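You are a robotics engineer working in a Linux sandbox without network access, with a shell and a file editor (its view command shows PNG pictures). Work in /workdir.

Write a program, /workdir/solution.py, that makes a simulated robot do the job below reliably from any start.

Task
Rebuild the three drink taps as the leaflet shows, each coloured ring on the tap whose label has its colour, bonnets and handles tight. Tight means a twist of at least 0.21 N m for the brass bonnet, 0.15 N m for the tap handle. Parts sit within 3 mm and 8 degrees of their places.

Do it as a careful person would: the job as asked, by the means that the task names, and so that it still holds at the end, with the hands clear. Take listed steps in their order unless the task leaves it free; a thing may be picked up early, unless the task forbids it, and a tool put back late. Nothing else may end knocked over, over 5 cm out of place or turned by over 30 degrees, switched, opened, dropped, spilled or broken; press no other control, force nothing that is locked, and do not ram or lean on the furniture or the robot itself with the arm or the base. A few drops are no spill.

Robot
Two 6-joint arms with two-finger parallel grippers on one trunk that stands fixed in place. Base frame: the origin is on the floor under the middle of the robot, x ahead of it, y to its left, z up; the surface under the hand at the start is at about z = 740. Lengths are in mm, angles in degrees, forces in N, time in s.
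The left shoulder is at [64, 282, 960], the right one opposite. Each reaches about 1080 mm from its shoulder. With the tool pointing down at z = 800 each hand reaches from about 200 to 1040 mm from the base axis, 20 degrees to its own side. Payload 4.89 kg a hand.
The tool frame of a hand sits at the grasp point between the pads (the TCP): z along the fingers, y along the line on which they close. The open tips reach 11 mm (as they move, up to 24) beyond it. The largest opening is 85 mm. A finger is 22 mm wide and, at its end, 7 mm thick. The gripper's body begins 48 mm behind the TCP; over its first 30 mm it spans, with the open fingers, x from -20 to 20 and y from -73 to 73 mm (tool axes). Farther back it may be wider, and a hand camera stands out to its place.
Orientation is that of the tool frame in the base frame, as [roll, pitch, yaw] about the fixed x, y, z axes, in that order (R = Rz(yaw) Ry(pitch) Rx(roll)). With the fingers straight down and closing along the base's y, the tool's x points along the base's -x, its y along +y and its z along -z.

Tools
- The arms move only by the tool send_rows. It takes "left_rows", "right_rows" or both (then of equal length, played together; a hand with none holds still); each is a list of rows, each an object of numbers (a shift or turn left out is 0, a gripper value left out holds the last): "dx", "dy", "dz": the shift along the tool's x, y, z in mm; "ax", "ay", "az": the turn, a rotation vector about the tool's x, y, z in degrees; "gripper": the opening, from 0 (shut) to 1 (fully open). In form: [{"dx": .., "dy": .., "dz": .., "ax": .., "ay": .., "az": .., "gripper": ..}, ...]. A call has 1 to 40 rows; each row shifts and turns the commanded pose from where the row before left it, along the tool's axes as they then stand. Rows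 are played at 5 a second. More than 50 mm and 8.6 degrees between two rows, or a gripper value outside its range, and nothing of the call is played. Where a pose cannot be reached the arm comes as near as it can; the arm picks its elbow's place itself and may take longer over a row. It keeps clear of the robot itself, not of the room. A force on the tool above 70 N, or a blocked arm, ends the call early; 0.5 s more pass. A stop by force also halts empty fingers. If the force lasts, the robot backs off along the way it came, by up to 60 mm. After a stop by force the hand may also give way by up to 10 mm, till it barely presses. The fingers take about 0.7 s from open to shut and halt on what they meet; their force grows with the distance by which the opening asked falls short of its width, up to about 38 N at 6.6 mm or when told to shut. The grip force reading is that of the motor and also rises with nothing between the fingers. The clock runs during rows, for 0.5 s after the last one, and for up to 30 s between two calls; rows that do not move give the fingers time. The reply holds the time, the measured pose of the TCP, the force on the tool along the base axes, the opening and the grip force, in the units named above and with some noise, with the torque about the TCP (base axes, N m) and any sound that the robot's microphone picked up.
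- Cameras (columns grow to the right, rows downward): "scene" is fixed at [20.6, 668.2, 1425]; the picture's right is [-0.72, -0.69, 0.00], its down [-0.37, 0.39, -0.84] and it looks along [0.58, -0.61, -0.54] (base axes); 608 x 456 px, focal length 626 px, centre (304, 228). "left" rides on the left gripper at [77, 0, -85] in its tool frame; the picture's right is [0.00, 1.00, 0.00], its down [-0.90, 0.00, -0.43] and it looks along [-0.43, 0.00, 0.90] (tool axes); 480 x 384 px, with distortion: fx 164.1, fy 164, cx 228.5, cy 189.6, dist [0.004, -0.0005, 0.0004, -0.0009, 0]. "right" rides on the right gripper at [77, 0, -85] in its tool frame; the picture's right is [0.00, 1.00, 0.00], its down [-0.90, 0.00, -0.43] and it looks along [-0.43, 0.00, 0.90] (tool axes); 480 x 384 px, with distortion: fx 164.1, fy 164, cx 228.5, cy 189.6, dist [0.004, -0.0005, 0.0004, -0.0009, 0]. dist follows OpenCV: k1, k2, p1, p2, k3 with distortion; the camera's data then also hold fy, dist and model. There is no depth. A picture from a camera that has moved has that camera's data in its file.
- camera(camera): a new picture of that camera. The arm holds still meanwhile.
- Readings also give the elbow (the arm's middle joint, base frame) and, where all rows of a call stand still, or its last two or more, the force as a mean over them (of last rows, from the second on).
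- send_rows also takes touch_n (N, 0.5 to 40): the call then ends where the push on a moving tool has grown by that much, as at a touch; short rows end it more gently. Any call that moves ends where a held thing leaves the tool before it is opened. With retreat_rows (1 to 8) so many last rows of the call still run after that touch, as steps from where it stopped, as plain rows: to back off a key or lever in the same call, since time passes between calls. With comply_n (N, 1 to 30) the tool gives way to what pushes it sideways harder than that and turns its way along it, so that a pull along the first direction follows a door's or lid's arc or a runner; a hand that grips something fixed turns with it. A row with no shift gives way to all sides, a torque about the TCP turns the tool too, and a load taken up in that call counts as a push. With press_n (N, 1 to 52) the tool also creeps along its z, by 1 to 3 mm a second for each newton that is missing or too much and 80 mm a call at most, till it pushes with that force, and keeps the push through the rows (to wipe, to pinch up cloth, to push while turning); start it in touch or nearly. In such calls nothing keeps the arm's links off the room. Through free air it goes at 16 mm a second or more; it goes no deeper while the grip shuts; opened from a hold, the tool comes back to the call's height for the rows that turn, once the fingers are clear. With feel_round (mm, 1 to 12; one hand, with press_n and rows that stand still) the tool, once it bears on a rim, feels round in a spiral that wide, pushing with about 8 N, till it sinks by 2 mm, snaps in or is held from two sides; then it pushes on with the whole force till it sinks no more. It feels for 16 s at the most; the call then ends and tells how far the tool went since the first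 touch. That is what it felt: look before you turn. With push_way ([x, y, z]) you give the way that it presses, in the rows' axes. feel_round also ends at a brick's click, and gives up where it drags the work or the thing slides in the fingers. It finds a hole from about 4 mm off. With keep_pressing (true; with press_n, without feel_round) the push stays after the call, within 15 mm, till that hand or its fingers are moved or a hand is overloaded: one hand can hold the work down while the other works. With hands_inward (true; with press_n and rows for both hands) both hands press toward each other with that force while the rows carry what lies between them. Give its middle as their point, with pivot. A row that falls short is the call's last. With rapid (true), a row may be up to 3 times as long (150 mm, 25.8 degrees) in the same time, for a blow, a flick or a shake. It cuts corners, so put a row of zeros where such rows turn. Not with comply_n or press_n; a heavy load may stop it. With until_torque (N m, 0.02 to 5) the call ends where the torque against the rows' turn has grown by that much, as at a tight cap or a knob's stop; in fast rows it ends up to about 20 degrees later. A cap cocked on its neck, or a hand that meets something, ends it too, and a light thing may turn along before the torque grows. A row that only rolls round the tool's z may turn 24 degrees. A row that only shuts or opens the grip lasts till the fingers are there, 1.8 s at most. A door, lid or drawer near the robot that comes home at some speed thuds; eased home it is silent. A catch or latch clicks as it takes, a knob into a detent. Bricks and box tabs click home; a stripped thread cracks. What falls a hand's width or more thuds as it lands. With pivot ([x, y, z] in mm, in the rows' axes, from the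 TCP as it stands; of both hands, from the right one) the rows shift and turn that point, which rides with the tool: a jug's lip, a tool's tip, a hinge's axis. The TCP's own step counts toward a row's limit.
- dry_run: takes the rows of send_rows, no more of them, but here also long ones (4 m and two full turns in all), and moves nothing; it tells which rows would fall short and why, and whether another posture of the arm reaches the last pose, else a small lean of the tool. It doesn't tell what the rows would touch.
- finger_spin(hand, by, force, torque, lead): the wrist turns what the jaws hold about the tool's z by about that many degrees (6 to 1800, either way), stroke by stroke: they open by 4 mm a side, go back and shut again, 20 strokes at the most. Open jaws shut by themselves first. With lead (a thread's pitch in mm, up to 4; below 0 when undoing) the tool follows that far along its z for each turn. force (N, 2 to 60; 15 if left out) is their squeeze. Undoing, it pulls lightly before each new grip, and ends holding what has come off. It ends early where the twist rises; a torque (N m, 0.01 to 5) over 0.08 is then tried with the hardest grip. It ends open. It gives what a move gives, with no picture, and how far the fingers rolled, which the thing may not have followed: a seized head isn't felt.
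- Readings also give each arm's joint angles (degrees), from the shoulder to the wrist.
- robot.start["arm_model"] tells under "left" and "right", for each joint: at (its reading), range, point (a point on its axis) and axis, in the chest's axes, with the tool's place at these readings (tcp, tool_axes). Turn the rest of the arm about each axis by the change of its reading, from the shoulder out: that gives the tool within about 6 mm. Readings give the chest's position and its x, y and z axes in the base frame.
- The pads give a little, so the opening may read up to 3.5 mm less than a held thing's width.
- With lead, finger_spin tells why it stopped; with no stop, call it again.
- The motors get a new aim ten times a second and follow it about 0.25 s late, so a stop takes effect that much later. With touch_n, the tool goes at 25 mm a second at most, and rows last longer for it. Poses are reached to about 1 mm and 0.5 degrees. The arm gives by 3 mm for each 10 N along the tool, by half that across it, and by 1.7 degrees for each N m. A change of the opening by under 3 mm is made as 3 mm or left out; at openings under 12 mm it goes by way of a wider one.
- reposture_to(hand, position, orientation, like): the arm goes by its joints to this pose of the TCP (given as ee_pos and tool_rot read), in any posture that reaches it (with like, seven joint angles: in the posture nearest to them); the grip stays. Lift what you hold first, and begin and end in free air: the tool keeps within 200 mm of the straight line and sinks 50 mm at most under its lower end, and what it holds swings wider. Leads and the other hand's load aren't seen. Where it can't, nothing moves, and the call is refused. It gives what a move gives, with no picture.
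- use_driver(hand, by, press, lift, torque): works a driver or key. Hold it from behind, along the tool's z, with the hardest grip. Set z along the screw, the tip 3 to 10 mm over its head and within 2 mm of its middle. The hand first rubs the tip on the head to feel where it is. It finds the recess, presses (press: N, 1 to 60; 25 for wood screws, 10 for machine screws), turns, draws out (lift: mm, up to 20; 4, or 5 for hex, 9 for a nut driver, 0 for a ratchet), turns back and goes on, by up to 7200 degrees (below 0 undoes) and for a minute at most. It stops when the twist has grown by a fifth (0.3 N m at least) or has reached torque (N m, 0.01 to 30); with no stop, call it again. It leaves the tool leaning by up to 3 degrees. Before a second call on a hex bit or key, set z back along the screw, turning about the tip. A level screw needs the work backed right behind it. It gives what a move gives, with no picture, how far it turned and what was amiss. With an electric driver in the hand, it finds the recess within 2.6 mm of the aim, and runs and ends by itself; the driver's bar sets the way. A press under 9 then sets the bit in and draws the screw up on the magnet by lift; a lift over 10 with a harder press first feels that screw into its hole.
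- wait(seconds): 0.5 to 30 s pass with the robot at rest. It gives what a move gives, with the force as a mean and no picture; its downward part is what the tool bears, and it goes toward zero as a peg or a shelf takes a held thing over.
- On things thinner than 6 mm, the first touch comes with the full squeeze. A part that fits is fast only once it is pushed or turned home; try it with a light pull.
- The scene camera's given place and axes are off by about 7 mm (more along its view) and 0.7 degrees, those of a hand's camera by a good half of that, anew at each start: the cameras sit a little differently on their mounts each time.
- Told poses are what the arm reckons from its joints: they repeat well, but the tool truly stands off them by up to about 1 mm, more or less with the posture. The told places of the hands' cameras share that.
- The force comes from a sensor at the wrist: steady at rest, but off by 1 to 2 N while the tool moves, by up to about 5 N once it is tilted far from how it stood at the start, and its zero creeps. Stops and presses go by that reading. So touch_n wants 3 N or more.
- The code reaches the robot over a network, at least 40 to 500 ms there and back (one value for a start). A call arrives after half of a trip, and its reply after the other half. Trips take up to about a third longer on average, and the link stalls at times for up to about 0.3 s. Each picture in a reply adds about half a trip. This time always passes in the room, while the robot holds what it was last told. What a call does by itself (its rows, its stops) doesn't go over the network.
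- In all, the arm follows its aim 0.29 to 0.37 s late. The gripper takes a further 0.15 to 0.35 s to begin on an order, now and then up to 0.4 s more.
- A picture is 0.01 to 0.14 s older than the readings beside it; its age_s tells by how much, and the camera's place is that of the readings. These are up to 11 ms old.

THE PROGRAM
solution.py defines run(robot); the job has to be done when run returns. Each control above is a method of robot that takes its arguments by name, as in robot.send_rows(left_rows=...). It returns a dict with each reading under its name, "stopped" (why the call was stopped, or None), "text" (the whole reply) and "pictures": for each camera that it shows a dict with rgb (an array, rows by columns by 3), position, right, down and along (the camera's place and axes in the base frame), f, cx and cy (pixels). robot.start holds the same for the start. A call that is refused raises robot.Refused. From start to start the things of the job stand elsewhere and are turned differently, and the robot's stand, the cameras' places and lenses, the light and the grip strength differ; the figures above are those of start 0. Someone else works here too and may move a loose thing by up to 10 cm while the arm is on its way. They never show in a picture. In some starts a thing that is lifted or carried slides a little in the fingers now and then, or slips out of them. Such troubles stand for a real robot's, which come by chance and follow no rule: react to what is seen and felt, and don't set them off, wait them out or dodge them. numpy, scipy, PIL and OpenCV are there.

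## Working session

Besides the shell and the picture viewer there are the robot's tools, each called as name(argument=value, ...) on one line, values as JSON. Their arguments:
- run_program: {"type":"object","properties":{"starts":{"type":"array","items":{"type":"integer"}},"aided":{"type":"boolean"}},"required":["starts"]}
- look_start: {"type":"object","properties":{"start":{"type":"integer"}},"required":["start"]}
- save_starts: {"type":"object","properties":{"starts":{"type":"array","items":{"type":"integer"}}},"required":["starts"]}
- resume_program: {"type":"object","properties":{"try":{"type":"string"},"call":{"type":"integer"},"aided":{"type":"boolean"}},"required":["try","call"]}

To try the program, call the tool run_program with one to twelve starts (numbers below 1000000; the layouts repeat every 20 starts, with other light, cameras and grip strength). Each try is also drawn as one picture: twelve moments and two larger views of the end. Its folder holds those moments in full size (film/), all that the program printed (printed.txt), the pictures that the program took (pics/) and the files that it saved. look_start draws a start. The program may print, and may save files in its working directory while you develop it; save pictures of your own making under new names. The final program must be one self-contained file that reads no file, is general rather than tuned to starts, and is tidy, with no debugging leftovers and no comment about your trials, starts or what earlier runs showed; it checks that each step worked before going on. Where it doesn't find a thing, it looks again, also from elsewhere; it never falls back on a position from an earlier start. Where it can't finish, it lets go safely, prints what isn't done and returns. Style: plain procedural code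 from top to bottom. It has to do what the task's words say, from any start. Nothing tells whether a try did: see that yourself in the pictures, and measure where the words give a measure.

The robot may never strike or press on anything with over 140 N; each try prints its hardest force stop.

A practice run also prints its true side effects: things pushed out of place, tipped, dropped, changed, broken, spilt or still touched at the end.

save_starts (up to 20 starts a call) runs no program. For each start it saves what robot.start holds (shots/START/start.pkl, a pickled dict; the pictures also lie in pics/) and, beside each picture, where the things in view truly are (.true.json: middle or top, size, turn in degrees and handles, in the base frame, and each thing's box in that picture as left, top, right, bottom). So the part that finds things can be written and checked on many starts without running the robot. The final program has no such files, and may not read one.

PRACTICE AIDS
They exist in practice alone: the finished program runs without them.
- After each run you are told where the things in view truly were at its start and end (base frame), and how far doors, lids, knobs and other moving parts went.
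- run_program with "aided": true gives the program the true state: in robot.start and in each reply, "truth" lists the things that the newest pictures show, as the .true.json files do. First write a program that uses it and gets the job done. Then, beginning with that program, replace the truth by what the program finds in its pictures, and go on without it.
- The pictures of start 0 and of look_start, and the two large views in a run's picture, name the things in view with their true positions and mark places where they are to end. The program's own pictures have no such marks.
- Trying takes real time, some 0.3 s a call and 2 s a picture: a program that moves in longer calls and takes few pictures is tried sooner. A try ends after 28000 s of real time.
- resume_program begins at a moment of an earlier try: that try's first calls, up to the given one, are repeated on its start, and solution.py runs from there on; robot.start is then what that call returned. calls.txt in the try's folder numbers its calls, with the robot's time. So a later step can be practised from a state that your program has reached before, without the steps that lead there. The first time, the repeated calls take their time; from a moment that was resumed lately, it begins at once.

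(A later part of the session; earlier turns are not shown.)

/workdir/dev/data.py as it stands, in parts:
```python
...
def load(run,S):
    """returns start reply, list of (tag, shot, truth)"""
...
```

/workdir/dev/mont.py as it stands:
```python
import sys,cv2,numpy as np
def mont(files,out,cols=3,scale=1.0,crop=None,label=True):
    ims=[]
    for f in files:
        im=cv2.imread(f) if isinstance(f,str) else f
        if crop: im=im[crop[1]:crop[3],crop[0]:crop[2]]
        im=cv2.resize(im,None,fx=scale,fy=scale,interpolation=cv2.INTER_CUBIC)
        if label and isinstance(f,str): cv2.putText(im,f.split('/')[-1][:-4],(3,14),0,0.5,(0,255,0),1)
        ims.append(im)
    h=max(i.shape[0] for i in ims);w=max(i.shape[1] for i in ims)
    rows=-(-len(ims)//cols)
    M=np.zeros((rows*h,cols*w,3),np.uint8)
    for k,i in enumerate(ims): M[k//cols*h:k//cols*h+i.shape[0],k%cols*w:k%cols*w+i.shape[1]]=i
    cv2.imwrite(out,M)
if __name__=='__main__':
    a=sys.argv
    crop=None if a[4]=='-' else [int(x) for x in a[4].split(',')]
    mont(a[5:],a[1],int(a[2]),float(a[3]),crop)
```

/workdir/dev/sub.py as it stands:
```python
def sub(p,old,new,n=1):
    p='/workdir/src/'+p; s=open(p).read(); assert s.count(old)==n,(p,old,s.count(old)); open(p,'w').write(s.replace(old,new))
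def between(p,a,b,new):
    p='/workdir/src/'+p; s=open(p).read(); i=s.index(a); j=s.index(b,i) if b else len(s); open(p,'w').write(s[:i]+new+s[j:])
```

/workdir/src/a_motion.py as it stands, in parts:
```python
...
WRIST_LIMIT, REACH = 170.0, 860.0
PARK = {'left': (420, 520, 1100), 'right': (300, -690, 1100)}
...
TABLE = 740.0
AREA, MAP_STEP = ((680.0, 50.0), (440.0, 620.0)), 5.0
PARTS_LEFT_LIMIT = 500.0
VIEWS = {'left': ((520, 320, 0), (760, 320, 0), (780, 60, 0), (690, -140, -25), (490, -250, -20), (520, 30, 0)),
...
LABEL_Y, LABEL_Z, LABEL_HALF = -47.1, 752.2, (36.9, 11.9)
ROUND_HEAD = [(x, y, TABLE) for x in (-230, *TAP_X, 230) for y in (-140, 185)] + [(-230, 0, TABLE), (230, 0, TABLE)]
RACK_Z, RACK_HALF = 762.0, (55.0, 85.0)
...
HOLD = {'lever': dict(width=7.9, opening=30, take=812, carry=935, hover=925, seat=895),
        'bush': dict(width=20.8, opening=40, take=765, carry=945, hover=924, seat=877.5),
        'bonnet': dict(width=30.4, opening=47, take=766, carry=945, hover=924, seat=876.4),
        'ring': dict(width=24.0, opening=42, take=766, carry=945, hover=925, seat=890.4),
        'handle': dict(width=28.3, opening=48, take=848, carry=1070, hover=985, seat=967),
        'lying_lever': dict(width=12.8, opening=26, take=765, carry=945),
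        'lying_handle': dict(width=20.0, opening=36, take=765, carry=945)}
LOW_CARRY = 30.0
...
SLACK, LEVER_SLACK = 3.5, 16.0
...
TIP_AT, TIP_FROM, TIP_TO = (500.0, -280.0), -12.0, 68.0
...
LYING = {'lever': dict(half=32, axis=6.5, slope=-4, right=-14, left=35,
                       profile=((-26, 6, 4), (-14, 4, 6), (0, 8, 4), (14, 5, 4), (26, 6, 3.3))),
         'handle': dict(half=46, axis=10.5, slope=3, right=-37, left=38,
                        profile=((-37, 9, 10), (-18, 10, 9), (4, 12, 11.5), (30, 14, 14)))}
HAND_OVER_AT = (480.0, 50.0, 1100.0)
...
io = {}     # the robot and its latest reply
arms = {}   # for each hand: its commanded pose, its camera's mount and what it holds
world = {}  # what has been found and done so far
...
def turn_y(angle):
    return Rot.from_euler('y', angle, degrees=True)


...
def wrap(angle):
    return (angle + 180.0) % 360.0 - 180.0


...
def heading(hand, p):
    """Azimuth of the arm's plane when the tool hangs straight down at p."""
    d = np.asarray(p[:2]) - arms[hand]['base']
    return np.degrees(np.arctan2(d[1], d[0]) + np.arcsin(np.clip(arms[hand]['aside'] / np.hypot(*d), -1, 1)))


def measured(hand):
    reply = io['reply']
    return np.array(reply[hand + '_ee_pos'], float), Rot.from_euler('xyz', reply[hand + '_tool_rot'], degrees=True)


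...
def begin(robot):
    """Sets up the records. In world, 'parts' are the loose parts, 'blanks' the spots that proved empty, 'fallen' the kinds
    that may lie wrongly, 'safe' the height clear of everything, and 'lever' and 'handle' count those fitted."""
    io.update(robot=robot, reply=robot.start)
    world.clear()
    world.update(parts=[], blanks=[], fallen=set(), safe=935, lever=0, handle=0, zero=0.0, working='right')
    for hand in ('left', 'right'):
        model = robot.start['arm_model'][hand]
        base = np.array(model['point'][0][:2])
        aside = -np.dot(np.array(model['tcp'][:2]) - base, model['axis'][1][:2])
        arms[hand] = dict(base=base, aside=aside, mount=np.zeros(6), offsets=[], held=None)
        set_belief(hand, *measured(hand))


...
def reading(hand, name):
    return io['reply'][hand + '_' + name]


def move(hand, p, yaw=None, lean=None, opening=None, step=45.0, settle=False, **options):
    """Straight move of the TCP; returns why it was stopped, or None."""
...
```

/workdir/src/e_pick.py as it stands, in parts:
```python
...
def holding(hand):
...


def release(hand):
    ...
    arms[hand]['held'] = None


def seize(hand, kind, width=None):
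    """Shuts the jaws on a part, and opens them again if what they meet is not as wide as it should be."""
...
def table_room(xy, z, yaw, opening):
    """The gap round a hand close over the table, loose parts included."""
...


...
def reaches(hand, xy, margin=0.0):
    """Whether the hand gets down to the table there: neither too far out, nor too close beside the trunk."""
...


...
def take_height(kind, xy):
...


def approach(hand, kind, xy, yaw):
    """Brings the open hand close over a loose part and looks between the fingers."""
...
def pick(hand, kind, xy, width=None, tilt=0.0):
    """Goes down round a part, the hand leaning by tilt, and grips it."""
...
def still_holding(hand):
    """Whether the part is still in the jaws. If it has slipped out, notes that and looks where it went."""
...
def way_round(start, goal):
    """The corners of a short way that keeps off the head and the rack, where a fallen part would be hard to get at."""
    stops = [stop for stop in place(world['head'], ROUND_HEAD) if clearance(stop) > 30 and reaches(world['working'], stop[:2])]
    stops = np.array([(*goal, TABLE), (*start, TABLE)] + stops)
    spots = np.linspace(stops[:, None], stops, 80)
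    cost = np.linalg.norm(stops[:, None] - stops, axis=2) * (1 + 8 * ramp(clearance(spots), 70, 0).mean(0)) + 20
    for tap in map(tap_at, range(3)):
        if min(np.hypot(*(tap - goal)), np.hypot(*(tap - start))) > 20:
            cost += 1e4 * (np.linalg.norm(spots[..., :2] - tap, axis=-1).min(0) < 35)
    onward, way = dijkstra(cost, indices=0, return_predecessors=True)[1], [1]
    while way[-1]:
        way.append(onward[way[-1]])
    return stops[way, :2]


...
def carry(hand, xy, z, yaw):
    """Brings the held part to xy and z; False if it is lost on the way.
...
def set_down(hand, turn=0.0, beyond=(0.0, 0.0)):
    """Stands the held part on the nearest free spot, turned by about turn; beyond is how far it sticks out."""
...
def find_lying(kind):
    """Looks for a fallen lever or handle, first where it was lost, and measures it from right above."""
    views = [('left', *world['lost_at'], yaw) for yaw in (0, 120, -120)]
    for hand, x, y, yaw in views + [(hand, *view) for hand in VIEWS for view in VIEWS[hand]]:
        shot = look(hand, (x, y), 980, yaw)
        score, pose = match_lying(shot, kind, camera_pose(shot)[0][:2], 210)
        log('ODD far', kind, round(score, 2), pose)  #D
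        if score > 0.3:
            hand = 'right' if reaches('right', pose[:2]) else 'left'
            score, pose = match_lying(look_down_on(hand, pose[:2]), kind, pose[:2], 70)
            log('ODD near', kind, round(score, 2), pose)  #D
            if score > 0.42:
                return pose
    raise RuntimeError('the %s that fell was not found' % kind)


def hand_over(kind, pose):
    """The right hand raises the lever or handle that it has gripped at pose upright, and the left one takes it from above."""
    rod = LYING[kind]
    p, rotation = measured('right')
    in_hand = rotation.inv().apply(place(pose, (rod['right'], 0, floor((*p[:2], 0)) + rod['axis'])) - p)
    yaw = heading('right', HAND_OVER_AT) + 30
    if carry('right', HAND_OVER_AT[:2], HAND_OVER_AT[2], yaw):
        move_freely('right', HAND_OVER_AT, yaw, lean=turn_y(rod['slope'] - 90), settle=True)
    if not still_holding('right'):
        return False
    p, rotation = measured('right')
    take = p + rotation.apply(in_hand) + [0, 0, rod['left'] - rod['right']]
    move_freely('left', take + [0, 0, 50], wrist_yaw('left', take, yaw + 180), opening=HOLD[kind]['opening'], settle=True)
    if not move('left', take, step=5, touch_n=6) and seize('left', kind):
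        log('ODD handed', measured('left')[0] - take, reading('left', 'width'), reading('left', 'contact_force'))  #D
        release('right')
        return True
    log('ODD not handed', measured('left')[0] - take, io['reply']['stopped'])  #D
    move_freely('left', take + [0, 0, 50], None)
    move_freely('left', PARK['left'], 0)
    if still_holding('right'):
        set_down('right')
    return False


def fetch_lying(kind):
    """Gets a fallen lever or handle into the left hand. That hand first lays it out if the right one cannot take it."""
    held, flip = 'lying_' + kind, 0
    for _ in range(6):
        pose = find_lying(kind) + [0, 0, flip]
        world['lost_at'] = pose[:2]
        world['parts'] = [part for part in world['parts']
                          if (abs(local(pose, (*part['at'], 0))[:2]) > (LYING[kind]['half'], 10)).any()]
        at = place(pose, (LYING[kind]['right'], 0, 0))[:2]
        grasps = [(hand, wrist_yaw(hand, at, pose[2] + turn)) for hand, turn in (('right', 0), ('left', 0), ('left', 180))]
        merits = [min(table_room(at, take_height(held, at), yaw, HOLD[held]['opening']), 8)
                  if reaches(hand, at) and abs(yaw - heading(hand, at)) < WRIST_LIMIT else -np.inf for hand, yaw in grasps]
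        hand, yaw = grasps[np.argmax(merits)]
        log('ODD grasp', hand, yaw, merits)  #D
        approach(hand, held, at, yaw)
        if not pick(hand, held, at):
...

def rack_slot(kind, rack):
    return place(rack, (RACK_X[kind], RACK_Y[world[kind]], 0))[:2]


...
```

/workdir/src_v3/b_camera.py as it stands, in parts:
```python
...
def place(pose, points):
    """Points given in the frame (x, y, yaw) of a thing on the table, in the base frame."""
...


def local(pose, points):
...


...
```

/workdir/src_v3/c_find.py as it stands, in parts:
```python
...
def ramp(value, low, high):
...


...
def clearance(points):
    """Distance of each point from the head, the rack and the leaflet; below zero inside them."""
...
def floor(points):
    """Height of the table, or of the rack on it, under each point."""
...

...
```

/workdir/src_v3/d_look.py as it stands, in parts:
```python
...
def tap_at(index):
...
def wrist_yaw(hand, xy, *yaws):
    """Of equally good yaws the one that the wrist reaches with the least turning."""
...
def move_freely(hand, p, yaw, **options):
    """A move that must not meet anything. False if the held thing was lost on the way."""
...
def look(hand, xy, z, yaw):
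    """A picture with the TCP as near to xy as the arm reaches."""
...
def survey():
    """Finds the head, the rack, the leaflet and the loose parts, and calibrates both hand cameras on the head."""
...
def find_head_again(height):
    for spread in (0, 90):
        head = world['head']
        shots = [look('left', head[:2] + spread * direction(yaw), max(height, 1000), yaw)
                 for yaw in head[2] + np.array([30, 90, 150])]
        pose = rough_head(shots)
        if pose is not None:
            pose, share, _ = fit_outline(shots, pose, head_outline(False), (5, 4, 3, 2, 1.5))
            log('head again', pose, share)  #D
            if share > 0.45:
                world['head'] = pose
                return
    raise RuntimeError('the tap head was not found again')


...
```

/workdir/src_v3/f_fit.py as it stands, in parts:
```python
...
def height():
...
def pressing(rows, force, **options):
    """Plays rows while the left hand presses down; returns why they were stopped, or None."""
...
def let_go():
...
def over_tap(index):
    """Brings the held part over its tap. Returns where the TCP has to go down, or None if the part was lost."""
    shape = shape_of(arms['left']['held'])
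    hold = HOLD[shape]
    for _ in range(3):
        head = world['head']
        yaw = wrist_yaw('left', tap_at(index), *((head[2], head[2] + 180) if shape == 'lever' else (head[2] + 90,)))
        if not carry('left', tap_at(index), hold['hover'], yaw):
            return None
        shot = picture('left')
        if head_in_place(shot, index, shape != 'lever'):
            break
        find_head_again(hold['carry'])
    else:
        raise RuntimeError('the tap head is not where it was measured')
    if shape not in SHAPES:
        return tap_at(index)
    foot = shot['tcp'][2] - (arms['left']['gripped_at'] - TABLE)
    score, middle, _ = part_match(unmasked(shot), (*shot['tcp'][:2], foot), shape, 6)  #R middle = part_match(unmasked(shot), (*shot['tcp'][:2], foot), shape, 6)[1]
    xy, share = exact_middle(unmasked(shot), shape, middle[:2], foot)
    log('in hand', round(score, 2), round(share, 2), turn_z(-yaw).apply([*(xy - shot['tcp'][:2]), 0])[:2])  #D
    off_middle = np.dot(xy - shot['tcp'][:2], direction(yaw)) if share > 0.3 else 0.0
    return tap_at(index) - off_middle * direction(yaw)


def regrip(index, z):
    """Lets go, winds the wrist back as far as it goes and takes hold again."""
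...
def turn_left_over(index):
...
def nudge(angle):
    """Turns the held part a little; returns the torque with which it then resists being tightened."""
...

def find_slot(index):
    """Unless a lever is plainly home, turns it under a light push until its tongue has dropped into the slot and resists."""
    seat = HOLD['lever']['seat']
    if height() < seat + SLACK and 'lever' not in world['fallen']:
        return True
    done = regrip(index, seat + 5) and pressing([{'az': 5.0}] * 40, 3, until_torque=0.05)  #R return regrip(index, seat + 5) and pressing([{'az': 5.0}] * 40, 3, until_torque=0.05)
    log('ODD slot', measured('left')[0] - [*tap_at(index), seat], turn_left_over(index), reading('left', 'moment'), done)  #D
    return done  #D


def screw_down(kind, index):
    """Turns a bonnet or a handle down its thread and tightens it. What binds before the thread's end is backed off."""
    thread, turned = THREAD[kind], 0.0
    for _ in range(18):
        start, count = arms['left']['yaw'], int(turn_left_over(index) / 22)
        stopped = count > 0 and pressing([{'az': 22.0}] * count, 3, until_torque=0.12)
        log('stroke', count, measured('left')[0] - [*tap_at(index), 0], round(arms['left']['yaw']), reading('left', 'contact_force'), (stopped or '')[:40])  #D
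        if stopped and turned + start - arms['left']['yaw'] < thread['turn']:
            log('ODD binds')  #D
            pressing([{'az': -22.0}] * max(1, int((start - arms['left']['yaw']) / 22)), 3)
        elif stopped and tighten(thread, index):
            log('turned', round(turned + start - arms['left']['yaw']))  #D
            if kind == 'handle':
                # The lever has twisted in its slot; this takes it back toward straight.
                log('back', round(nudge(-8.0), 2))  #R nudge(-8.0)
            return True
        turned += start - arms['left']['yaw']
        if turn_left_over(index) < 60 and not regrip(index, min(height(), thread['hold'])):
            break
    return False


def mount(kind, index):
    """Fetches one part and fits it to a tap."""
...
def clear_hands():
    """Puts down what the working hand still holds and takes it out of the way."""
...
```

View /workdir/v/t2.png

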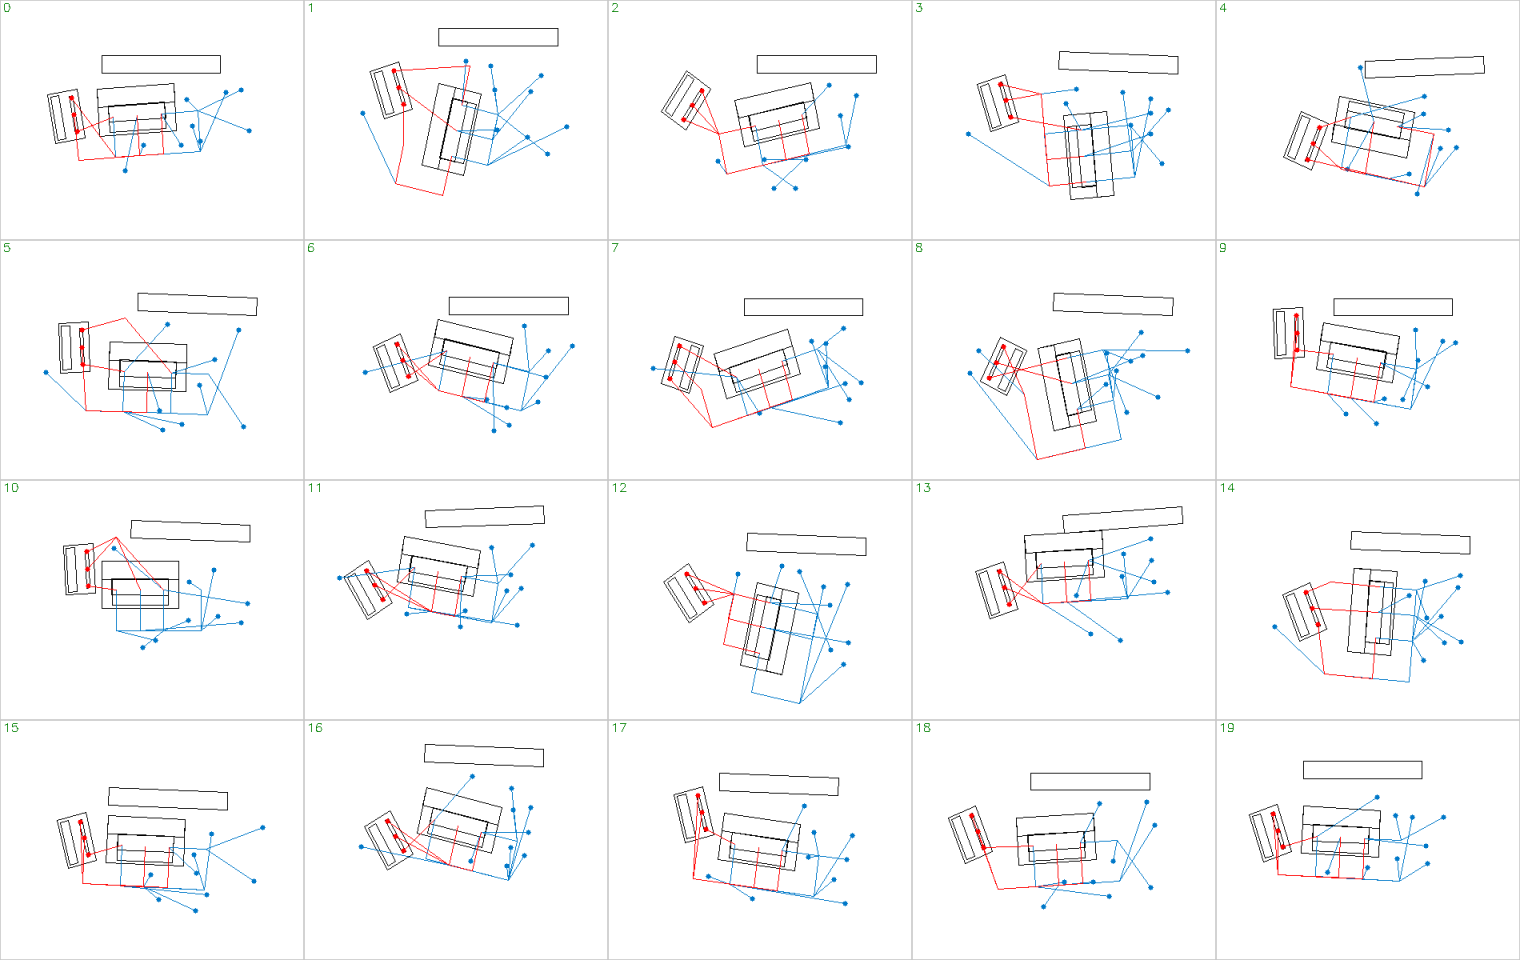

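```bash
cd /workdir/dev && python - <<'E'
from data import *
log=pickle.load(open('/workdir/runs/039_start408/log.pkl','rb'))
for i in list(range(186,206))+[221]:
    n,kw,r=log[i]
    if n=='send_rows': print(i,list(kw)[0][0],len(list(kw.values())[0]),r['time_s'],r['right_ee_pos'],r['right_tool_rot'],r['right_joint angles'],r['right_contact_force'])
print(log[203][2].keys())
E
```

```text
187 r 4 264.4 [370.5, 190.6, 934.7] [179.9, -0.2, 18.6] [51.8, 29.7, 0.0, 83.2, 113.0, 90.2, -146.8] [0.2, 0.1, -0.3]
188 r 18 269.8 [449.0, 226.0, 934.9] [-179.8, -0.2, 62.0] [48.6, 38.8, 0.0, 68.2, 107.1, 89.7, 166.6] [-0.1, 0.1, -0.3]
189 r 6 272.0 [448.9, 225.9, 800.5] [-179.8, -0.2, 62.1] [48.6, 46.7, 0.0, 75.5, 122.3, 89.7, 166.6] [0.0, 0.1, -0.1]
191 r 4 274.2 [449.0, 225.5, 784.8] [-180.0, 0.3, 62.1] [48.7, 48.1, 0.0, 75.5, 123.3, 90.0, 166.6] [0.0, 0.5, 0.0]
192 r 4 276.0 [449.2, 225.6, 764.7] [-180.0, 0.3, 62.1] [48.7, 49.7, 0.0, 75.8, 125.2, 90.0, 166.6] [-0.2, 0.3, 0.0]
194 r 1 277.7 [449.7, 225.3, 764.6] [-179.8, -0.2, 62.1] [48.6, 49.5, 0.0, 76.3, 125.9, 89.7, 166.5] [-0.3, 0.4, 0.0]
195 r 4 279.5 [449.6, 225.4, 944.9] [180.0, 0.0, 62.1] [48.7, 38.5, 0.0, 67.2, 105.7, 90.0, 166.6] [-0.4, 0.4, -0.5]
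196 r 14 283.2 [479.1, 49.4, 1100.0] [-180.0, 0.2, -114.5] [35.9, 16.8, 0.0, 76.9, 93.8, 89.9, -29.6] [-0.2, 0.6, -0.2]
197 r 9 286.1 [479.6, 50.1, 1099.9] [-1.6, 86.0, 64.2] [18.7, 29.6, 0.0, 122.4, 247.8, 43.1, 4.2] [1.9, -0.6, -2.6]
198 l 14 289.8 [479.6, 50.0, 1099.9] [-1.6, 86.0, 64.1] [18.7, 29.6, 0.0, 122.4, 247.8, 43.1, 4.1] [2.2, -0.5, -2.7]
199 l 11 293.0 [479.6, 50.0, 1100.0] [-1.6, 86.0, 64.1] [18.7, 29.6, 0.0, 122.4, 247.8, 43.1, 4.1] [2.0, -0.4, -2.8]
200 l 1 294.8 [479.6, 50.0, 1099.9] [-1.7, 86.0, 64.1] [18.7, 29.6, 0.0, 122.4, 247.8, 43.1, 4.1] [2.1, -0.6, -2.3]
202 r 1 296.3 [479.6, 50.0, 1100.0] [-1.7, 86.0, 64.1] [18.7, 29.6, 0.0, 122.4, 247.8, 43.1, 4.1] [2.3, -0.6, -2.4]
203 r 20 299.7 [360.7, -442.6, 1100.6] [-179.9, 31.3, 155.6] [-36.2, -53.7, 0.0, 137.1, 114.2, 84.0, -10.1] [0.2, 1.1, 0.7]
204 l 5 301.6 [360.6, -442.8, 1100.7] [-179.8, 31.3, 155.6] [-36.1, -53.6, 0.0, 137.1, 114.3, 84.1, -10.0] [-0.1, 1.3, 0.8]
205 l 5 303.6 [361.0, -442.8, 1100.6] [-179.8, 31.3, 155.6] [-36.0, -53.6, 0.0, 137.2, 114.4, 84.2, -10.0] [-0.1, 1.2, 0.5]
221 l 11 327.4 [361.1, -442.7, 1100.6] [-179.8, 31.3, 155.6] [-35.9, -53.5, 0.0, 137.1, 114.4, 84.2, -9.9] [-0.3, 1.1, 0.6]
dict_keys(['stopped', 'time_s', 'left_ee_pos', 'left_tool_rot', 'left_contact_force', 'left_moment', 'left_width', 'left_finger_force', 'left_joint angles', 'left_elbow', 'right_ee_pos', 'right_tool_rot', 'right_contact_force', 'right_moment', 'right_width', 'right_finger_force', 'right_joint angles', 'right_elbow', 'right hand out of reach, approached as far as the arm can', "right joints allow a turn about the tool's z of", 'chest position', 'chest axes', 'truth', 'pictures'])
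```

```bash
cd /workdir/dev && python - <<'E'
from sub import *
sub('a_motion.py',"for y in (-140, 185)] + [(-230, 0, TABLE), (230, 0, TABLE)]","for y in (-140, 185)]")
sub('a_motion.py',"take=848, carry=1070","take=848, carry=1010")
sub('a_motion.py',"dict(width=20.0, opening=36,","dict(width=20.0, opening=44,")
sub('a_motion.py',"""    that may lie wrongly, 'safe' the height clear of everything, and 'lever' and 'handle' count those fitted.\"\"\"""",
"""    that may lie wrongly, 'lost_at' where a part last slipped out, 'safe' the height clear of everything, and 'lever' and
    'handle' count those fitted.\"\"\"""")
sub('a_motion.py',"fallen=set(), safe=935,","fallen=set(), lost_at=np.zeros(2), safe=935,")
sub('e_pick.py',"""    stops = [stop for stop in place(world['head'], ROUND_HEAD) if clearance(stop) > 30 and reaches(world['working'], stop[:2])]
    stops = np.array([(*goal, TABLE), (*start, TABLE)] + stops)
""","""    stops = place(world['head'], ROUND_HEAD)
    stops = stops[(clearance(stops) > 30) & reaches(world['working'], stops[:, :2]) & (stops[:, 0] > NEAR_EDGE)]
    stops = np.vstack([(*goal, TABLE), (*start, TABLE), stops])
""")
sub('e_pick.py',"(1 + 8 * ramp(","(1 + 6 * ramp(")
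sub('e_pick.py',".min(0) < 35)",".min(0) < 45)")
sub('a_motion.py',"PARTS_LEFT_LIMIT = 500.0","PARTS_LEFT_LIMIT, NEAR_EDGE = 500.0, 330.0")
sub('e_pick.py',"if score > 0.42:","if score > 0.45:")
between('e_pick.py','def hand_over','def rack_slot','''def hand_over(kind, pose):
    """The right hand raises the lever or handle that it has gripped at pose upright, and the left one takes it from above."""
    rod = LYING[kind]
    p, rotation = measured('right')
    in_hand = rotation.inv().apply(place(pose, (rod['right'], 0, floor((*p[:2], 0)) + rod['axis'])) - p)
    yaw, lean = heading('right', HAND_OVER_AT) + 30, turn_y(rod['slope'] - 90)
    if carry('right', HAND_OVER_AT[:2], HAND_OVER_AT[2], yaw):
        move_freely('right', HAND_OVER_AT, yaw, lean=lean, settle=True)
    if not still_holding('right'):
        return False
    p, rotation = measured('right')
    take = p + rotation.apply(in_hand) + [0, 0, rod['left'] - rod['right']]
    move_freely('left', take + [0, 0, 50], wrist_yaw('left', take, yaw + 180), opening=HOLD[kind]['opening'], settle=True)
    handed = not move('left', take, step=5, touch_n=6) and seize('left', kind)
    log('ODD handed', handed, measured('left')[0] - take, reading('left', 'width'), reading('left', 'contact_force'))  #D
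    if handed:
        release('right')
    else:
        move_freely('left', take + [0, 0, 50], None)
        move_freely('left', PARK['left'], 0)
    move_freely('right', p - rotation.apply((0, 0, 60)), yaw, lean=lean)
    move_freely('right', (*TIP_AT, HAND_OVER_AT[2]), yaw)
    if still_holding('right'):
        set_down('right')
    return handed


def fetch_lying(kind):
    """Gets a fallen lever or handle into the left hand. That hand first lays it out if the right one cannot take it."""
    rod, held, flip = LYING[kind], 'lying_' + kind, 0
    choices = [('right', rod['right'], HOLD[held]['width'], 0)]
    choices += [('left', x, 2 * radius, turn) for x, _, radius in rod['profile'][1::2] for turn in (0, 180)]
    for _ in range(6):
        pose = find_lying(kind) + [0, 0, flip]
        world['lost_at'] = pose[:2]
        world['parts'] = [part for part in world['parts'] if (abs(local(pose, (*part['at'], 0))[:2]) > (rod['half'], 10)).any()]
        grasps = []
        for hand, x, width, turn in choices:
            at = place(pose, (x, 0, 0))[:2]
            yaw = wrist_yaw(hand, at, pose[2] + turn)
            room = table_room(at, take_height(held, at), yaw, HOLD[held]['opening'])
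            usable = reaches(hand, at) and abs(yaw - heading(hand, at)) < WRIST_LIMIT
            grasps.append((min(room, 8) if usable else -np.inf, hand, at, yaw, width))
        _, hand, at, yaw, width = max(grasps, key=lambda grasp: grasp[0])
        log('ODD grasp', hand, round(yaw), np.array([grasp[0] for grasp in grasps]).round())  #D
        approach(hand, held, at, yaw)
        if not pick(hand, held, at, width):
            flip = 180 - flip
        elif hand == 'left':
            set_down('left', -pose[2], (-100, 0))
            world['lost_at'], flip = arms['left']['p'][:2], 0
        elif hand_over(kind, pose):
            return
    raise RuntimeError('the %s that fell could not be picked up' % kind)


''')
sub('f_fit.py',"find_head_again(hold['carry'])","find_head_again(hold['hover'] + 85)")
sub('d_look.py',"max(height, 1000), yaw)\n                 for yaw in","height, yaw) for yaw in")
between('f_fit.py','def find_slot','def screw_down','''def find_slot(index):
    """Unless a lever is plainly home, turns it under a light push until its tongue has dropped into the slot and resists."""
    seat = HOLD['lever']['seat']
    if height() < seat + SLACK and 'lever' not in world['fallen']:
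        return True
    regrip(index, seat + 5)
    while holding('left') and turn_left_over(index) > 40:
        stopped = pressing([{'az': 5.0}] * min(40, int(turn_left_over(index) / 5) - 4), 3, until_torque=0.06)
        log('ODD slot', measured('left')[0] - [*tap_at(index), seat], round(turn_left_over(index)), bool(stopped))  #D
        twists = [nudge(4.0) for _ in range(4)] if stopped else [0]  #D
        log('ODD twists', np.array(twists))  #D
        if max(twists) > 0.06:  #R if stopped and any(nudge(4.0) > 0.06 for _ in range(4)):
            pressing([{'az': -4.0}] + [{}] * 10, 4)
            log('ODD sunk', measured('left')[0] - [*tap_at(index), seat])  #D
            return True
    return False


''')
E
cat > x9.py <<'E'
# forced drops of levers and handles along their carry
real_send=send
real_fetch=fetch_from_rack
plan={}
def fetch_from_rack(kind):
    key=(kind,world[kind])
    if key not in plan:
        way=way_round(rack_slot(kind,world['rack']),tap_at(world[kind]))
        plan[key]=float(plan['rng'].uniform(90,130+np.linalg.norm(np.diff(way,axis=0),axis=1).sum())); plan['armed']=key
    real_fetch(kind)
def send(hand, rows, **options):
    key=plan.get('armed')
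    if key and hand=='left' and arms['left']['held']==key[0] and 'touch_n' not in options and 'press_n' not in options:
        for k,row in enumerate(rows):
            plan[key]-=np.linalg.norm([row.get(a,0) for a in ('dx','dy','dz')])
            if plan[key]<0:
                plan['armed']=None
                rows=[dict(r) for r in rows[:k+1]]; rows[max(k-1,0)]['gripper']=(arms['left']['width']+(8 if key[0]=='lever' else 10))/85
                real_send(hand,rows+[{}]*2,**options); real_send(hand,[{'gripper':0.0}])
                io['reply']=dict(io['reply'],stopped='the held thing left the tool')
                log('ODD forced',key,local(world['head'],measured('left')[0]).round(),local(world['rack'],measured('left')[0])[:2].round())
                return io['reply']
    return real_send(hand,rows,**options)
def where(kind):
    return [(local(world['head'],t['centre']).round().tolist(),local(world['rack'],t['centre'])[:2].round().tolist(),t['tilt']) for t in io['robot'].truth if t['name']=='tap '+kind and t['tilt']>3]
real_find=find_lying
def find_lying(kind):
    log('ODD lies',where(kind)); return real_find(kind)
def main(robot):
    begin(robot); survey(); plan['rng']=np.random.default_rng(int(abs(world['head'][0]*1000)))
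    for index in range(3):
        try: mount('lever',index); log('ODD OK')
        except RuntimeError as e:
            log('ODD FAIL',e,where('lever')); world['lever']=index+1; plan['armed']=None
            if holding('left'): let_go()
    look('left',tap_at(1),1000,world['head'][2]+90)
    log('ODD end',[(local(world['head'],t['centre']).round().tolist(),round(wrap(t['yaw']-world['head'][2])),t['tilt']) for t in io['robot'].truth if t['name']=='tap lever'])
    world['handle']=int(plan['rng'].integers(3))
    try:
        for _ in range(2):
            fetch_from_rack('handle')
            if over_tap(world['handle']) is not None: break
        log('ODD in hand',holding('left'),[(np.round(t['centre']-measured('left')[0],1).tolist(),t['tilt']) for t in io['robot'].truth if t['name']=='tap handle' and t['centre'][2]>850])
    except RuntimeError as e: log('ODD FAIL',e,where('handle'))
    clear_hands()
E
cd .. && sh build.sh dev dev/x9.py && cd dev && python q4.py
```

```text
1426 solution.py
[0, 1, 2, 3, 4, 5, 6, 7, 8, 9, 10, 11, 12, 13, 14, 15, 16, 17, 18, 19] [4692.73326567 1442.54481851 3404.74390271 2073.58569957] 0.0054056644439697266
```

run_program(starts=[411,412,413,414,415,416], aided=true)

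```text
start 411: the program ran to its end; ended at 724 s after 321 calls; force stops 0; side effects: none; picture: runs/040_start411/film.png
truly, at the start (base frame, mm): tap head middle [733.0, 110.0, 796.0], turned -100.0 degrees; tap lever middle [616.0, 322.0, 777.0], turned -59.0 degrees; nylon bush middle [568.0, 231.0, 744.0], turned 70.0 degrees; blue ring middle [648.0, -146.0, 747.0], turned 60.0 degrees; tap lever middle [668.0, 353.0, 777.0], turned -59.0 degrees; nylon bush middle [702.0, -163.0, 744.0], turned 166.0 degrees; red ring middle [656.0, -202.0, 747.0], turned 133.0 degrees; tap lever middle [719.0, 384.0, 777.0], turned -59.0 degrees; nylon bush middle [529.0, -187.0, 744.0], turned 47.0 degrees; yellow ring middle [580.0, 10.0, 747.0], turned 114.0 degrees; brass bonnet middle [800.0, -88.0, 750.0], turned 113.0 degrees; tap handle middle [585.0, 373.0, 810.0], turned 121.0 degrees; brass bonnet middle [805.0, -245.0, 750.0], turned -109.0 degrees; tap handle middle [636.0, 404.0, 810.0], turned 121.0 degrees; brass bonnet middle [524.0, 30.0, 750.0], turned 34.0 degrees; tap handle middle [687.0, 435.0, 810.0], turned 121.0 degrees
truly, at the end (base frame, mm): tap head middle [733.0, 110.0, 796.0], turned -100.0 degrees; tap lever middle [728.0, 202.0, 861.0], turned -102.0 degrees; nylon bush middle [568.0, 231.0, 744.0], turned 70.0 degrees; blue ring middle [648.0, -146.0, 747.0], turned 60.0 degrees; tap lever middle [654.0, 178.0, 746.0], turned -25.0 degrees; nylon bush middle [702.0, -163.0, 744.0], turned 166.0 degrees; red ring middle [656.0, -202.0, 747.0], turned 133.0 degrees; tap lever middle [546.0, 37.0, 746.0], turned 4.0 degrees; nylon bush middle [529.0, -187.0, 744.0], turned 47.0 degrees; yellow ring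 middle [581.0, 9.0, 747.0], turned 115.0 degrees; brass bonnet middle [800.0, -88.0, 750.0], turned 113.0 degrees; tap handle middle [585.0, 373.0, 810.0], turned 121.0 degrees; brass bonnet middle [805.0, -245.0, 750.0], turned -109.0 degrees; tap handle middle [603.0, 241.0, 753.0], turned 161.0 degrees; brass bonnet middle [524.0, 30.0, 750.0], turned 34.0 degrees; tap handle middle [687.0, 435.0, 810.0], turned 121.0 degrees

start 412: the program ran to its end; ended at 711 s after 358 calls; force stops 0; side effects: none; picture: runs/040_start412/film.png
truly, at the start (base frame, mm): tap head middle [516.0, 8.0, 796.0], turned 168.0 degrees; tap lever middle [606.0, 255.0, 777.0], turned -56.0 degrees; nylon bush middle [716.0, -103.0, 744.0], turned 148.0 degrees; blue ring middle [394.0, -269.0, 747.0], turned 23.0 degrees; tap lever middle [656.0, 289.0, 777.0], turned -56.0 degrees; nylon bush middle [445.0, -223.0, 744.0], turned 57.0 degrees; red ring middle [736.0, -38.0, 747.0], turned -167.0 degrees; tap lever middle [705.0, 323.0, 777.0], turned -56.0 degrees; nylon bush middle [708.0, 129.0, 744.0], turned 96.0 degrees; yellow ring middle [663.0, -195.0, 747.0], turned 162.0 degrees; brass bonnet middle [602.0, -220.0, 750.0], turned -174.0 degrees; tap handle middle [572.0, 305.0, 810.0], turned 124.0 degrees; brass bonnet middle [671.0, -286.0, 750.0], turned -140.0 degrees; tap handle middle [622.0, 339.0, 810.0], turned 124.0 degrees; brass bonnet middle [468.0, -291.0, 750.0], turned -88.0 degrees; tap handle middle [672.0, 373.0, 810.0], turned 124.0 degrees
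truly, at the end (base frame, mm): tap head middle [516.0, 8.0, 796.0], turned 168.0 degrees; tap lever middle [609.0, 8.0, 861.0], turned -18.0 degrees; nylon bush middle [716.0, -103.0, 744.0], turned 148.0 degrees; tap lever middle [520.0, 28.0, 861.0], turned 166.0 degrees; red ring middle [736.0, -38.0, 747.0], turned -167.0 degrees; tap lever middle [403.0, 94.0, 758.0], turned 80.0 degrees; nylon bush middle [758.0, 176.0, 744.0], turned 103.0 degrees; yellow ring middle [663.0, -195.0, 747.0], turned 162.0 degrees; tap handle middle [572.0, 304.0, 810.0], turned 132.0 degrees; brass bonnet middle [671.0, -286.0, 750.0], turned -140.0 degrees; brass bonnet middle [468.0, -291.0, 750.0], turned -88.0 degrees

start 413: the program ran to its end; ended at 764 s after 379 calls; force stops 0; side effects: none; picture: runs/040_start413/film.png
truly, at the start (base frame, mm): tap head middle [768.0, 44.0, 796.0], turned -87.0 degrees; tap lever middle [612.0, 252.0, 777.0], turned -71.0 degrees; nylon bush middle [631.0, -1.0, 744.0], turned -14.0 degrees; blue ring middle [698.0, -175.0, 747.0], turned 66.0 degrees; tap lever middle [669.0, 271.0, 777.0], turned -71.0 degrees; nylon bush middle [497.0, -57.0, 744.0], turned 16.0 degrees; red ring middle [475.0, -168.0, 747.0], turned -68.0 degrees; tap lever middle [726.0, 290.0, 777.0], turned -71.0 degrees; nylon bush middle [829.0, -284.0, 744.0], turned 96.0 degrees; yellow ring middle [642.0, -348.0, 747.0], turned 175.0 degrees; brass bonnet middle [679.0, -296.0, 750.0], turned 66.0 degrees; tap handle middle [593.0, 309.0, 810.0], turned 109.0 degrees; brass bonnet middle [776.0, -181.0, 750.0], turned -144.0 degrees; tap handle middle [650.0, 328.0, 810.0], turned 109.0 degrees; brass bonnet middle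 [753.0, -286.0, 750.0], turned 166.0 degrees; tap handle middle [706.0, 347.0, 810.0], turned 109.0 degrees
truly, at the end (base frame, mm): tap head middle [768.0, 44.0, 796.0], turned -87.0 degrees; tap lever middle [758.0, 96.0, 758.0], turned 145.0 degrees; nylon bush middle [507.0, -21.0, 744.0], turned -19.0 degrees; blue ring middle [698.0, -175.0, 747.0], turned 66.0 degrees; tap lever middle [748.0, 43.0, 861.0], turned -87.0 degrees; tap lever middle [753.0, -48.0, 861.0], turned 92.0 degrees; nylon bush middle [829.0, -284.0, 744.0], turned 96.0 degrees; yellow ring middle [642.0, -348.0, 747.0], turned 175.0 degrees; brass bonnet middle [679.0, -296.0, 750.0], turned 66.0 degrees; tap handle middle [593.0, 309.0, 810.0], turned 109.0 degrees; brass bonnet middle [776.0, -181.0, 750.0], turned -144.0 degrees; tap handle middle [650.0, 328.0, 810.0], turned 109.0 degrees; brass bonnet middle [753.0, -286.0, 750.0], turned 166.0 degrees; tap handle middle [706.0, 347.0, 810.0], turned -18.0 degrees

start 414: the program ran to its end; ended at 569 s after 319 calls; force stops 0; side effects: none; picture: runs/040_start414/film.png
truly, at the start (base frame, mm): tap head middle [578.0, 32.0, 796.0], turned -4.0 degrees; tap lever middle [537.0, 236.0, 777.0], turned -70.0 degrees; nylon bush middle [407.0, -164.0, 744.0], turned -129.0 degrees; blue ring middle [467.0, -244.0, 747.0], turned -113.0 degrees; tap lever middle [593.0, 256.0, 777.0], turned -70.0 degrees; nylon bush middle [701.0, -304.0, 744.0], turned -87.0 degrees; red ring middle [660.0, -297.0, 747.0], turned -121.0 degrees; tap lever middle [649.0, 277.0, 777.0], turned -70.0 degrees; nylon bush middle [559.0, -231.0, 744.0], turned 127.0 degrees; yellow ring middle [470.0, -308.0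, 747.0], turned 90.0 degrees; brass bonnet middle [632.0, -108.0, 750.0], turned 52.0 degrees; tap handle middle [516.0, 292.0, 810.0], turned 110.0 degrees; brass bonnet middle [553.0, -178.0, 750.0], turned -49.0 degrees; tap handle middle [572.0, 313.0, 810.0], turned 110.0 degrees; brass bonnet middle [682.0, -170.0, 750.0], turned 113.0 degrees; tap handle middle [629.0, 333.0, 810.0], turned 110.0 degrees
truly, at the end (base frame, mm): tap head middle [578.0, 32.0, 796.0], turned -4.0 degrees; tap lever middle [487.0, 18.0, 861.0], turned 174.0 degrees; nylon bush middle [407.0, -164.0, 744.0], turned -129.0 degrees; blue ring middle [467.0, -244.0, 747.0], turned -113.0 degrees; tap lever middle [577.0, 12.0, 861.0], turned 174.0 degrees; nylon bush middle [701.0, -304.0, 744.0], turned -87.0 degrees; red ring middle [660.0, -297.0, 747.0], turned -121.0 degrees; tap lever middle [667.0, 5.0, 861.0], turned 174.0 degrees; nylon bush middle [559.0, -231.0, 744.0], turned 127.0 degrees; yellow ring middle [470.0, -308.0, 747.0], turned 90.0 degrees; brass bonnet middle [632.0, -108.0, 750.0], turned 52.0 degrees; tap handle middle [516.0, 292.0, 810.0], turned 110.0 degrees; brass bonnet middle [553.0, -178.0, 750.0], turned -49.0 degrees; tap handle middle [572.0, 313.0, 810.0], turned 110.0 degrees; brass bonnet middle [682.0, -170.0, 750.0], turned 113.0 degrees; tap handle middle [699.0, 303.0, 765.0], turned 90.0 degrees

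start 415: the program ran to its end; ended at 396 s after 227 calls; force stops 0; side effects: none; picture: runs/040_start415/film.png
truly, at the start (base frame, mm): tap head middle [614.0, 68.0, 796.0], turned -93.0 degrees; tap lever middle [564.0, 286.0, 777.0], turned -76.0 degrees; nylon bush middle [498.0, 49.0, 744.0], turned 6.0 degrees; blue ring middle [661.0, -375.0, 747.0], turned -162.0 degrees; tap lever middle [623.0, 300.0, 777.0], turned -76.0 degrees; nylon bush middle [370.0, -122.0, 744.0], turned -69.0 degrees; red ring middle [638.0, -180.0, 747.0], turned -87.0 degrees; tap lever middle [681.0, 314.0, 777.0], turned -76.0 degrees; nylon bush middle [501.0, -124.0, 744.0], turned 108.0 degrees; yellow ring middle [426.0, -164.0, 747.0], turned -2.0 degrees; brass bonnet middle [412.0, 18.0, 750.0], turned -145.0 degrees; tap handle middle [550.0, 345.0, 810.0], turned 104.0 degrees; brass bonnet middle [564.0, -115.0, 750.0], turned 82.0 degrees; tap handle middle [609.0, 359.0, 810.0], turned 104.0 degrees; brass bonnet middle [474.0, -342.0, 750.0], turned 118.0 degrees; tap handle middle [667.0, 373.0, 810.0], turned 104.0 degrees
truly, at the end (base frame, mm): tap head middle [614.0, 68.0, 796.0], turned -93.0 degrees; tap lever middle [574.0, 242.0, 762.0], turned 104.0 degrees; nylon bush middle [498.0, 49.0, 744.0], turned 6.0 degrees; blue ring middle [661.0, -375.0, 747.0], turned -162.0 degrees; tap lever middle [544.0, 328.0, 770.0], turned -69.0 degrees; nylon bush middle [370.0, -122.0, 744.0], turned -69.0 degrees; red ring middle [638.0, -180.0, 747.0], turned -87.0 degrees; tap lever middle [597.0, 343.0, 770.0], turned 38.0 degrees; nylon bush middle [501.0, -124.0, 744.0], turned 108.0 degrees; yellow ring middle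 [426.0, -164.0, 747.0], turned -2.0 degrees; brass bonnet middle [412.0, 18.0, 750.0], turned -145.0 degrees; tap handle middle [550.0, 345.0, 810.0], turned 104.0 degrees; brass bonnet middle [564.0, -115.0, 750.0], turned 82.0 degrees; tap handle middle [609.0, 359.0, 810.0], turned 103.0 degrees; brass bonnet middle [474.0, -342.0, 750.0], turned 118.0 degrees; tap handle middle [667.0, 372.0, 810.0], turned 103.0 degrees

start 416: the program ran to its end; ended at 699 s after 345 calls; force stops 0; side effects: none; picture: runs/040_start416/film.png
truly, at the start (base frame, mm): tap head middle [685.0, 33.0, 796.0], turned -104.0 degrees; tap lever middle [581.0, 245.0, 777.0], turned -61.0 degrees; nylon bush middle [644.0, -228.0, 744.0], turned 99.0 degrees; blue ring middle [722.0, -170.0, 747.0], turned 22.0 degrees; tap lever middle [634.0, 275.0, 777.0], turned -61.0 degrees; nylon bush middle [839.0, -16.0, 744.0], turned 84.0 degrees; red ring middle [797.0, -162.0, 747.0], turned -44.0 degrees; tap lever middle [686.0, 304.0, 777.0], turned -61.0 degrees; nylon bush middle [564.0, -213.0, 744.0], turned 177.0 degrees; yellow ring middle [528.0, -145.0, 747.0], turned -92.0 degrees; brass bonnet middle [542.0, -12.0, 750.0], turned 179.0 degrees; tap handle middle [552.0, 297.0, 810.0], turned 119.0 degrees; brass bonnet middle [729.0, -237.0, 750.0], turned -25.0 degrees; tap handle middle [604.0, 327.0, 810.0], turned 119.0 degrees; brass bonnet middle [592.0, -163.0, 750.0], turned 90.0 degrees; tap handle middle [656.0, 356.0, 810.0], turned 119.0 degrees
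truly, at the end (base frame, mm): tap head middle [686.0, 33.0, 796.0], turned -104.0 degrees; tap lever middle [666.0, 78.0, 758.0], turned -90.0 degrees; nylon bush middle [644.0, -228.0, 744.0], turned 99.0 degrees; blue ring middle [722.0, -170.0, 747.0], turned 22.0 degrees; tap lever middle [666.0, 37.0, 861.0], turned -105.0 degrees; nylon bush middle [839.0, -16.0, 744.0], turned 84.0 degrees; red ring middle [797.0, -162.0, 747.0], turned -44.0 degrees; tap lever middle [645.0, -48.0, 861.0], turned 74.0 degrees; nylon bush middle [564.0, -213.0, 744.0], turned 177.0 degrees; yellow ring middle [528.0, -145.0, 747.0], turned -92.0 degrees; brass bonnet middle [542.0, -12.0, 750.0], turned 179.0 degrees; tap handle middle [552.0, 297.0, 810.0], turned 119.0 degrees; brass bonnet middle [729.0, -237.0, 750.0], turned -25.0 degrees; tap handle middle [604.0, 327.0, 810.0], turned 119.0 degrees; brass bonnet middle [592.0, -163.0, 750.0], turned 90.0 degrees; tap handle middle [657.0, 357.0, 810.0], turned 30.0 degrees
```

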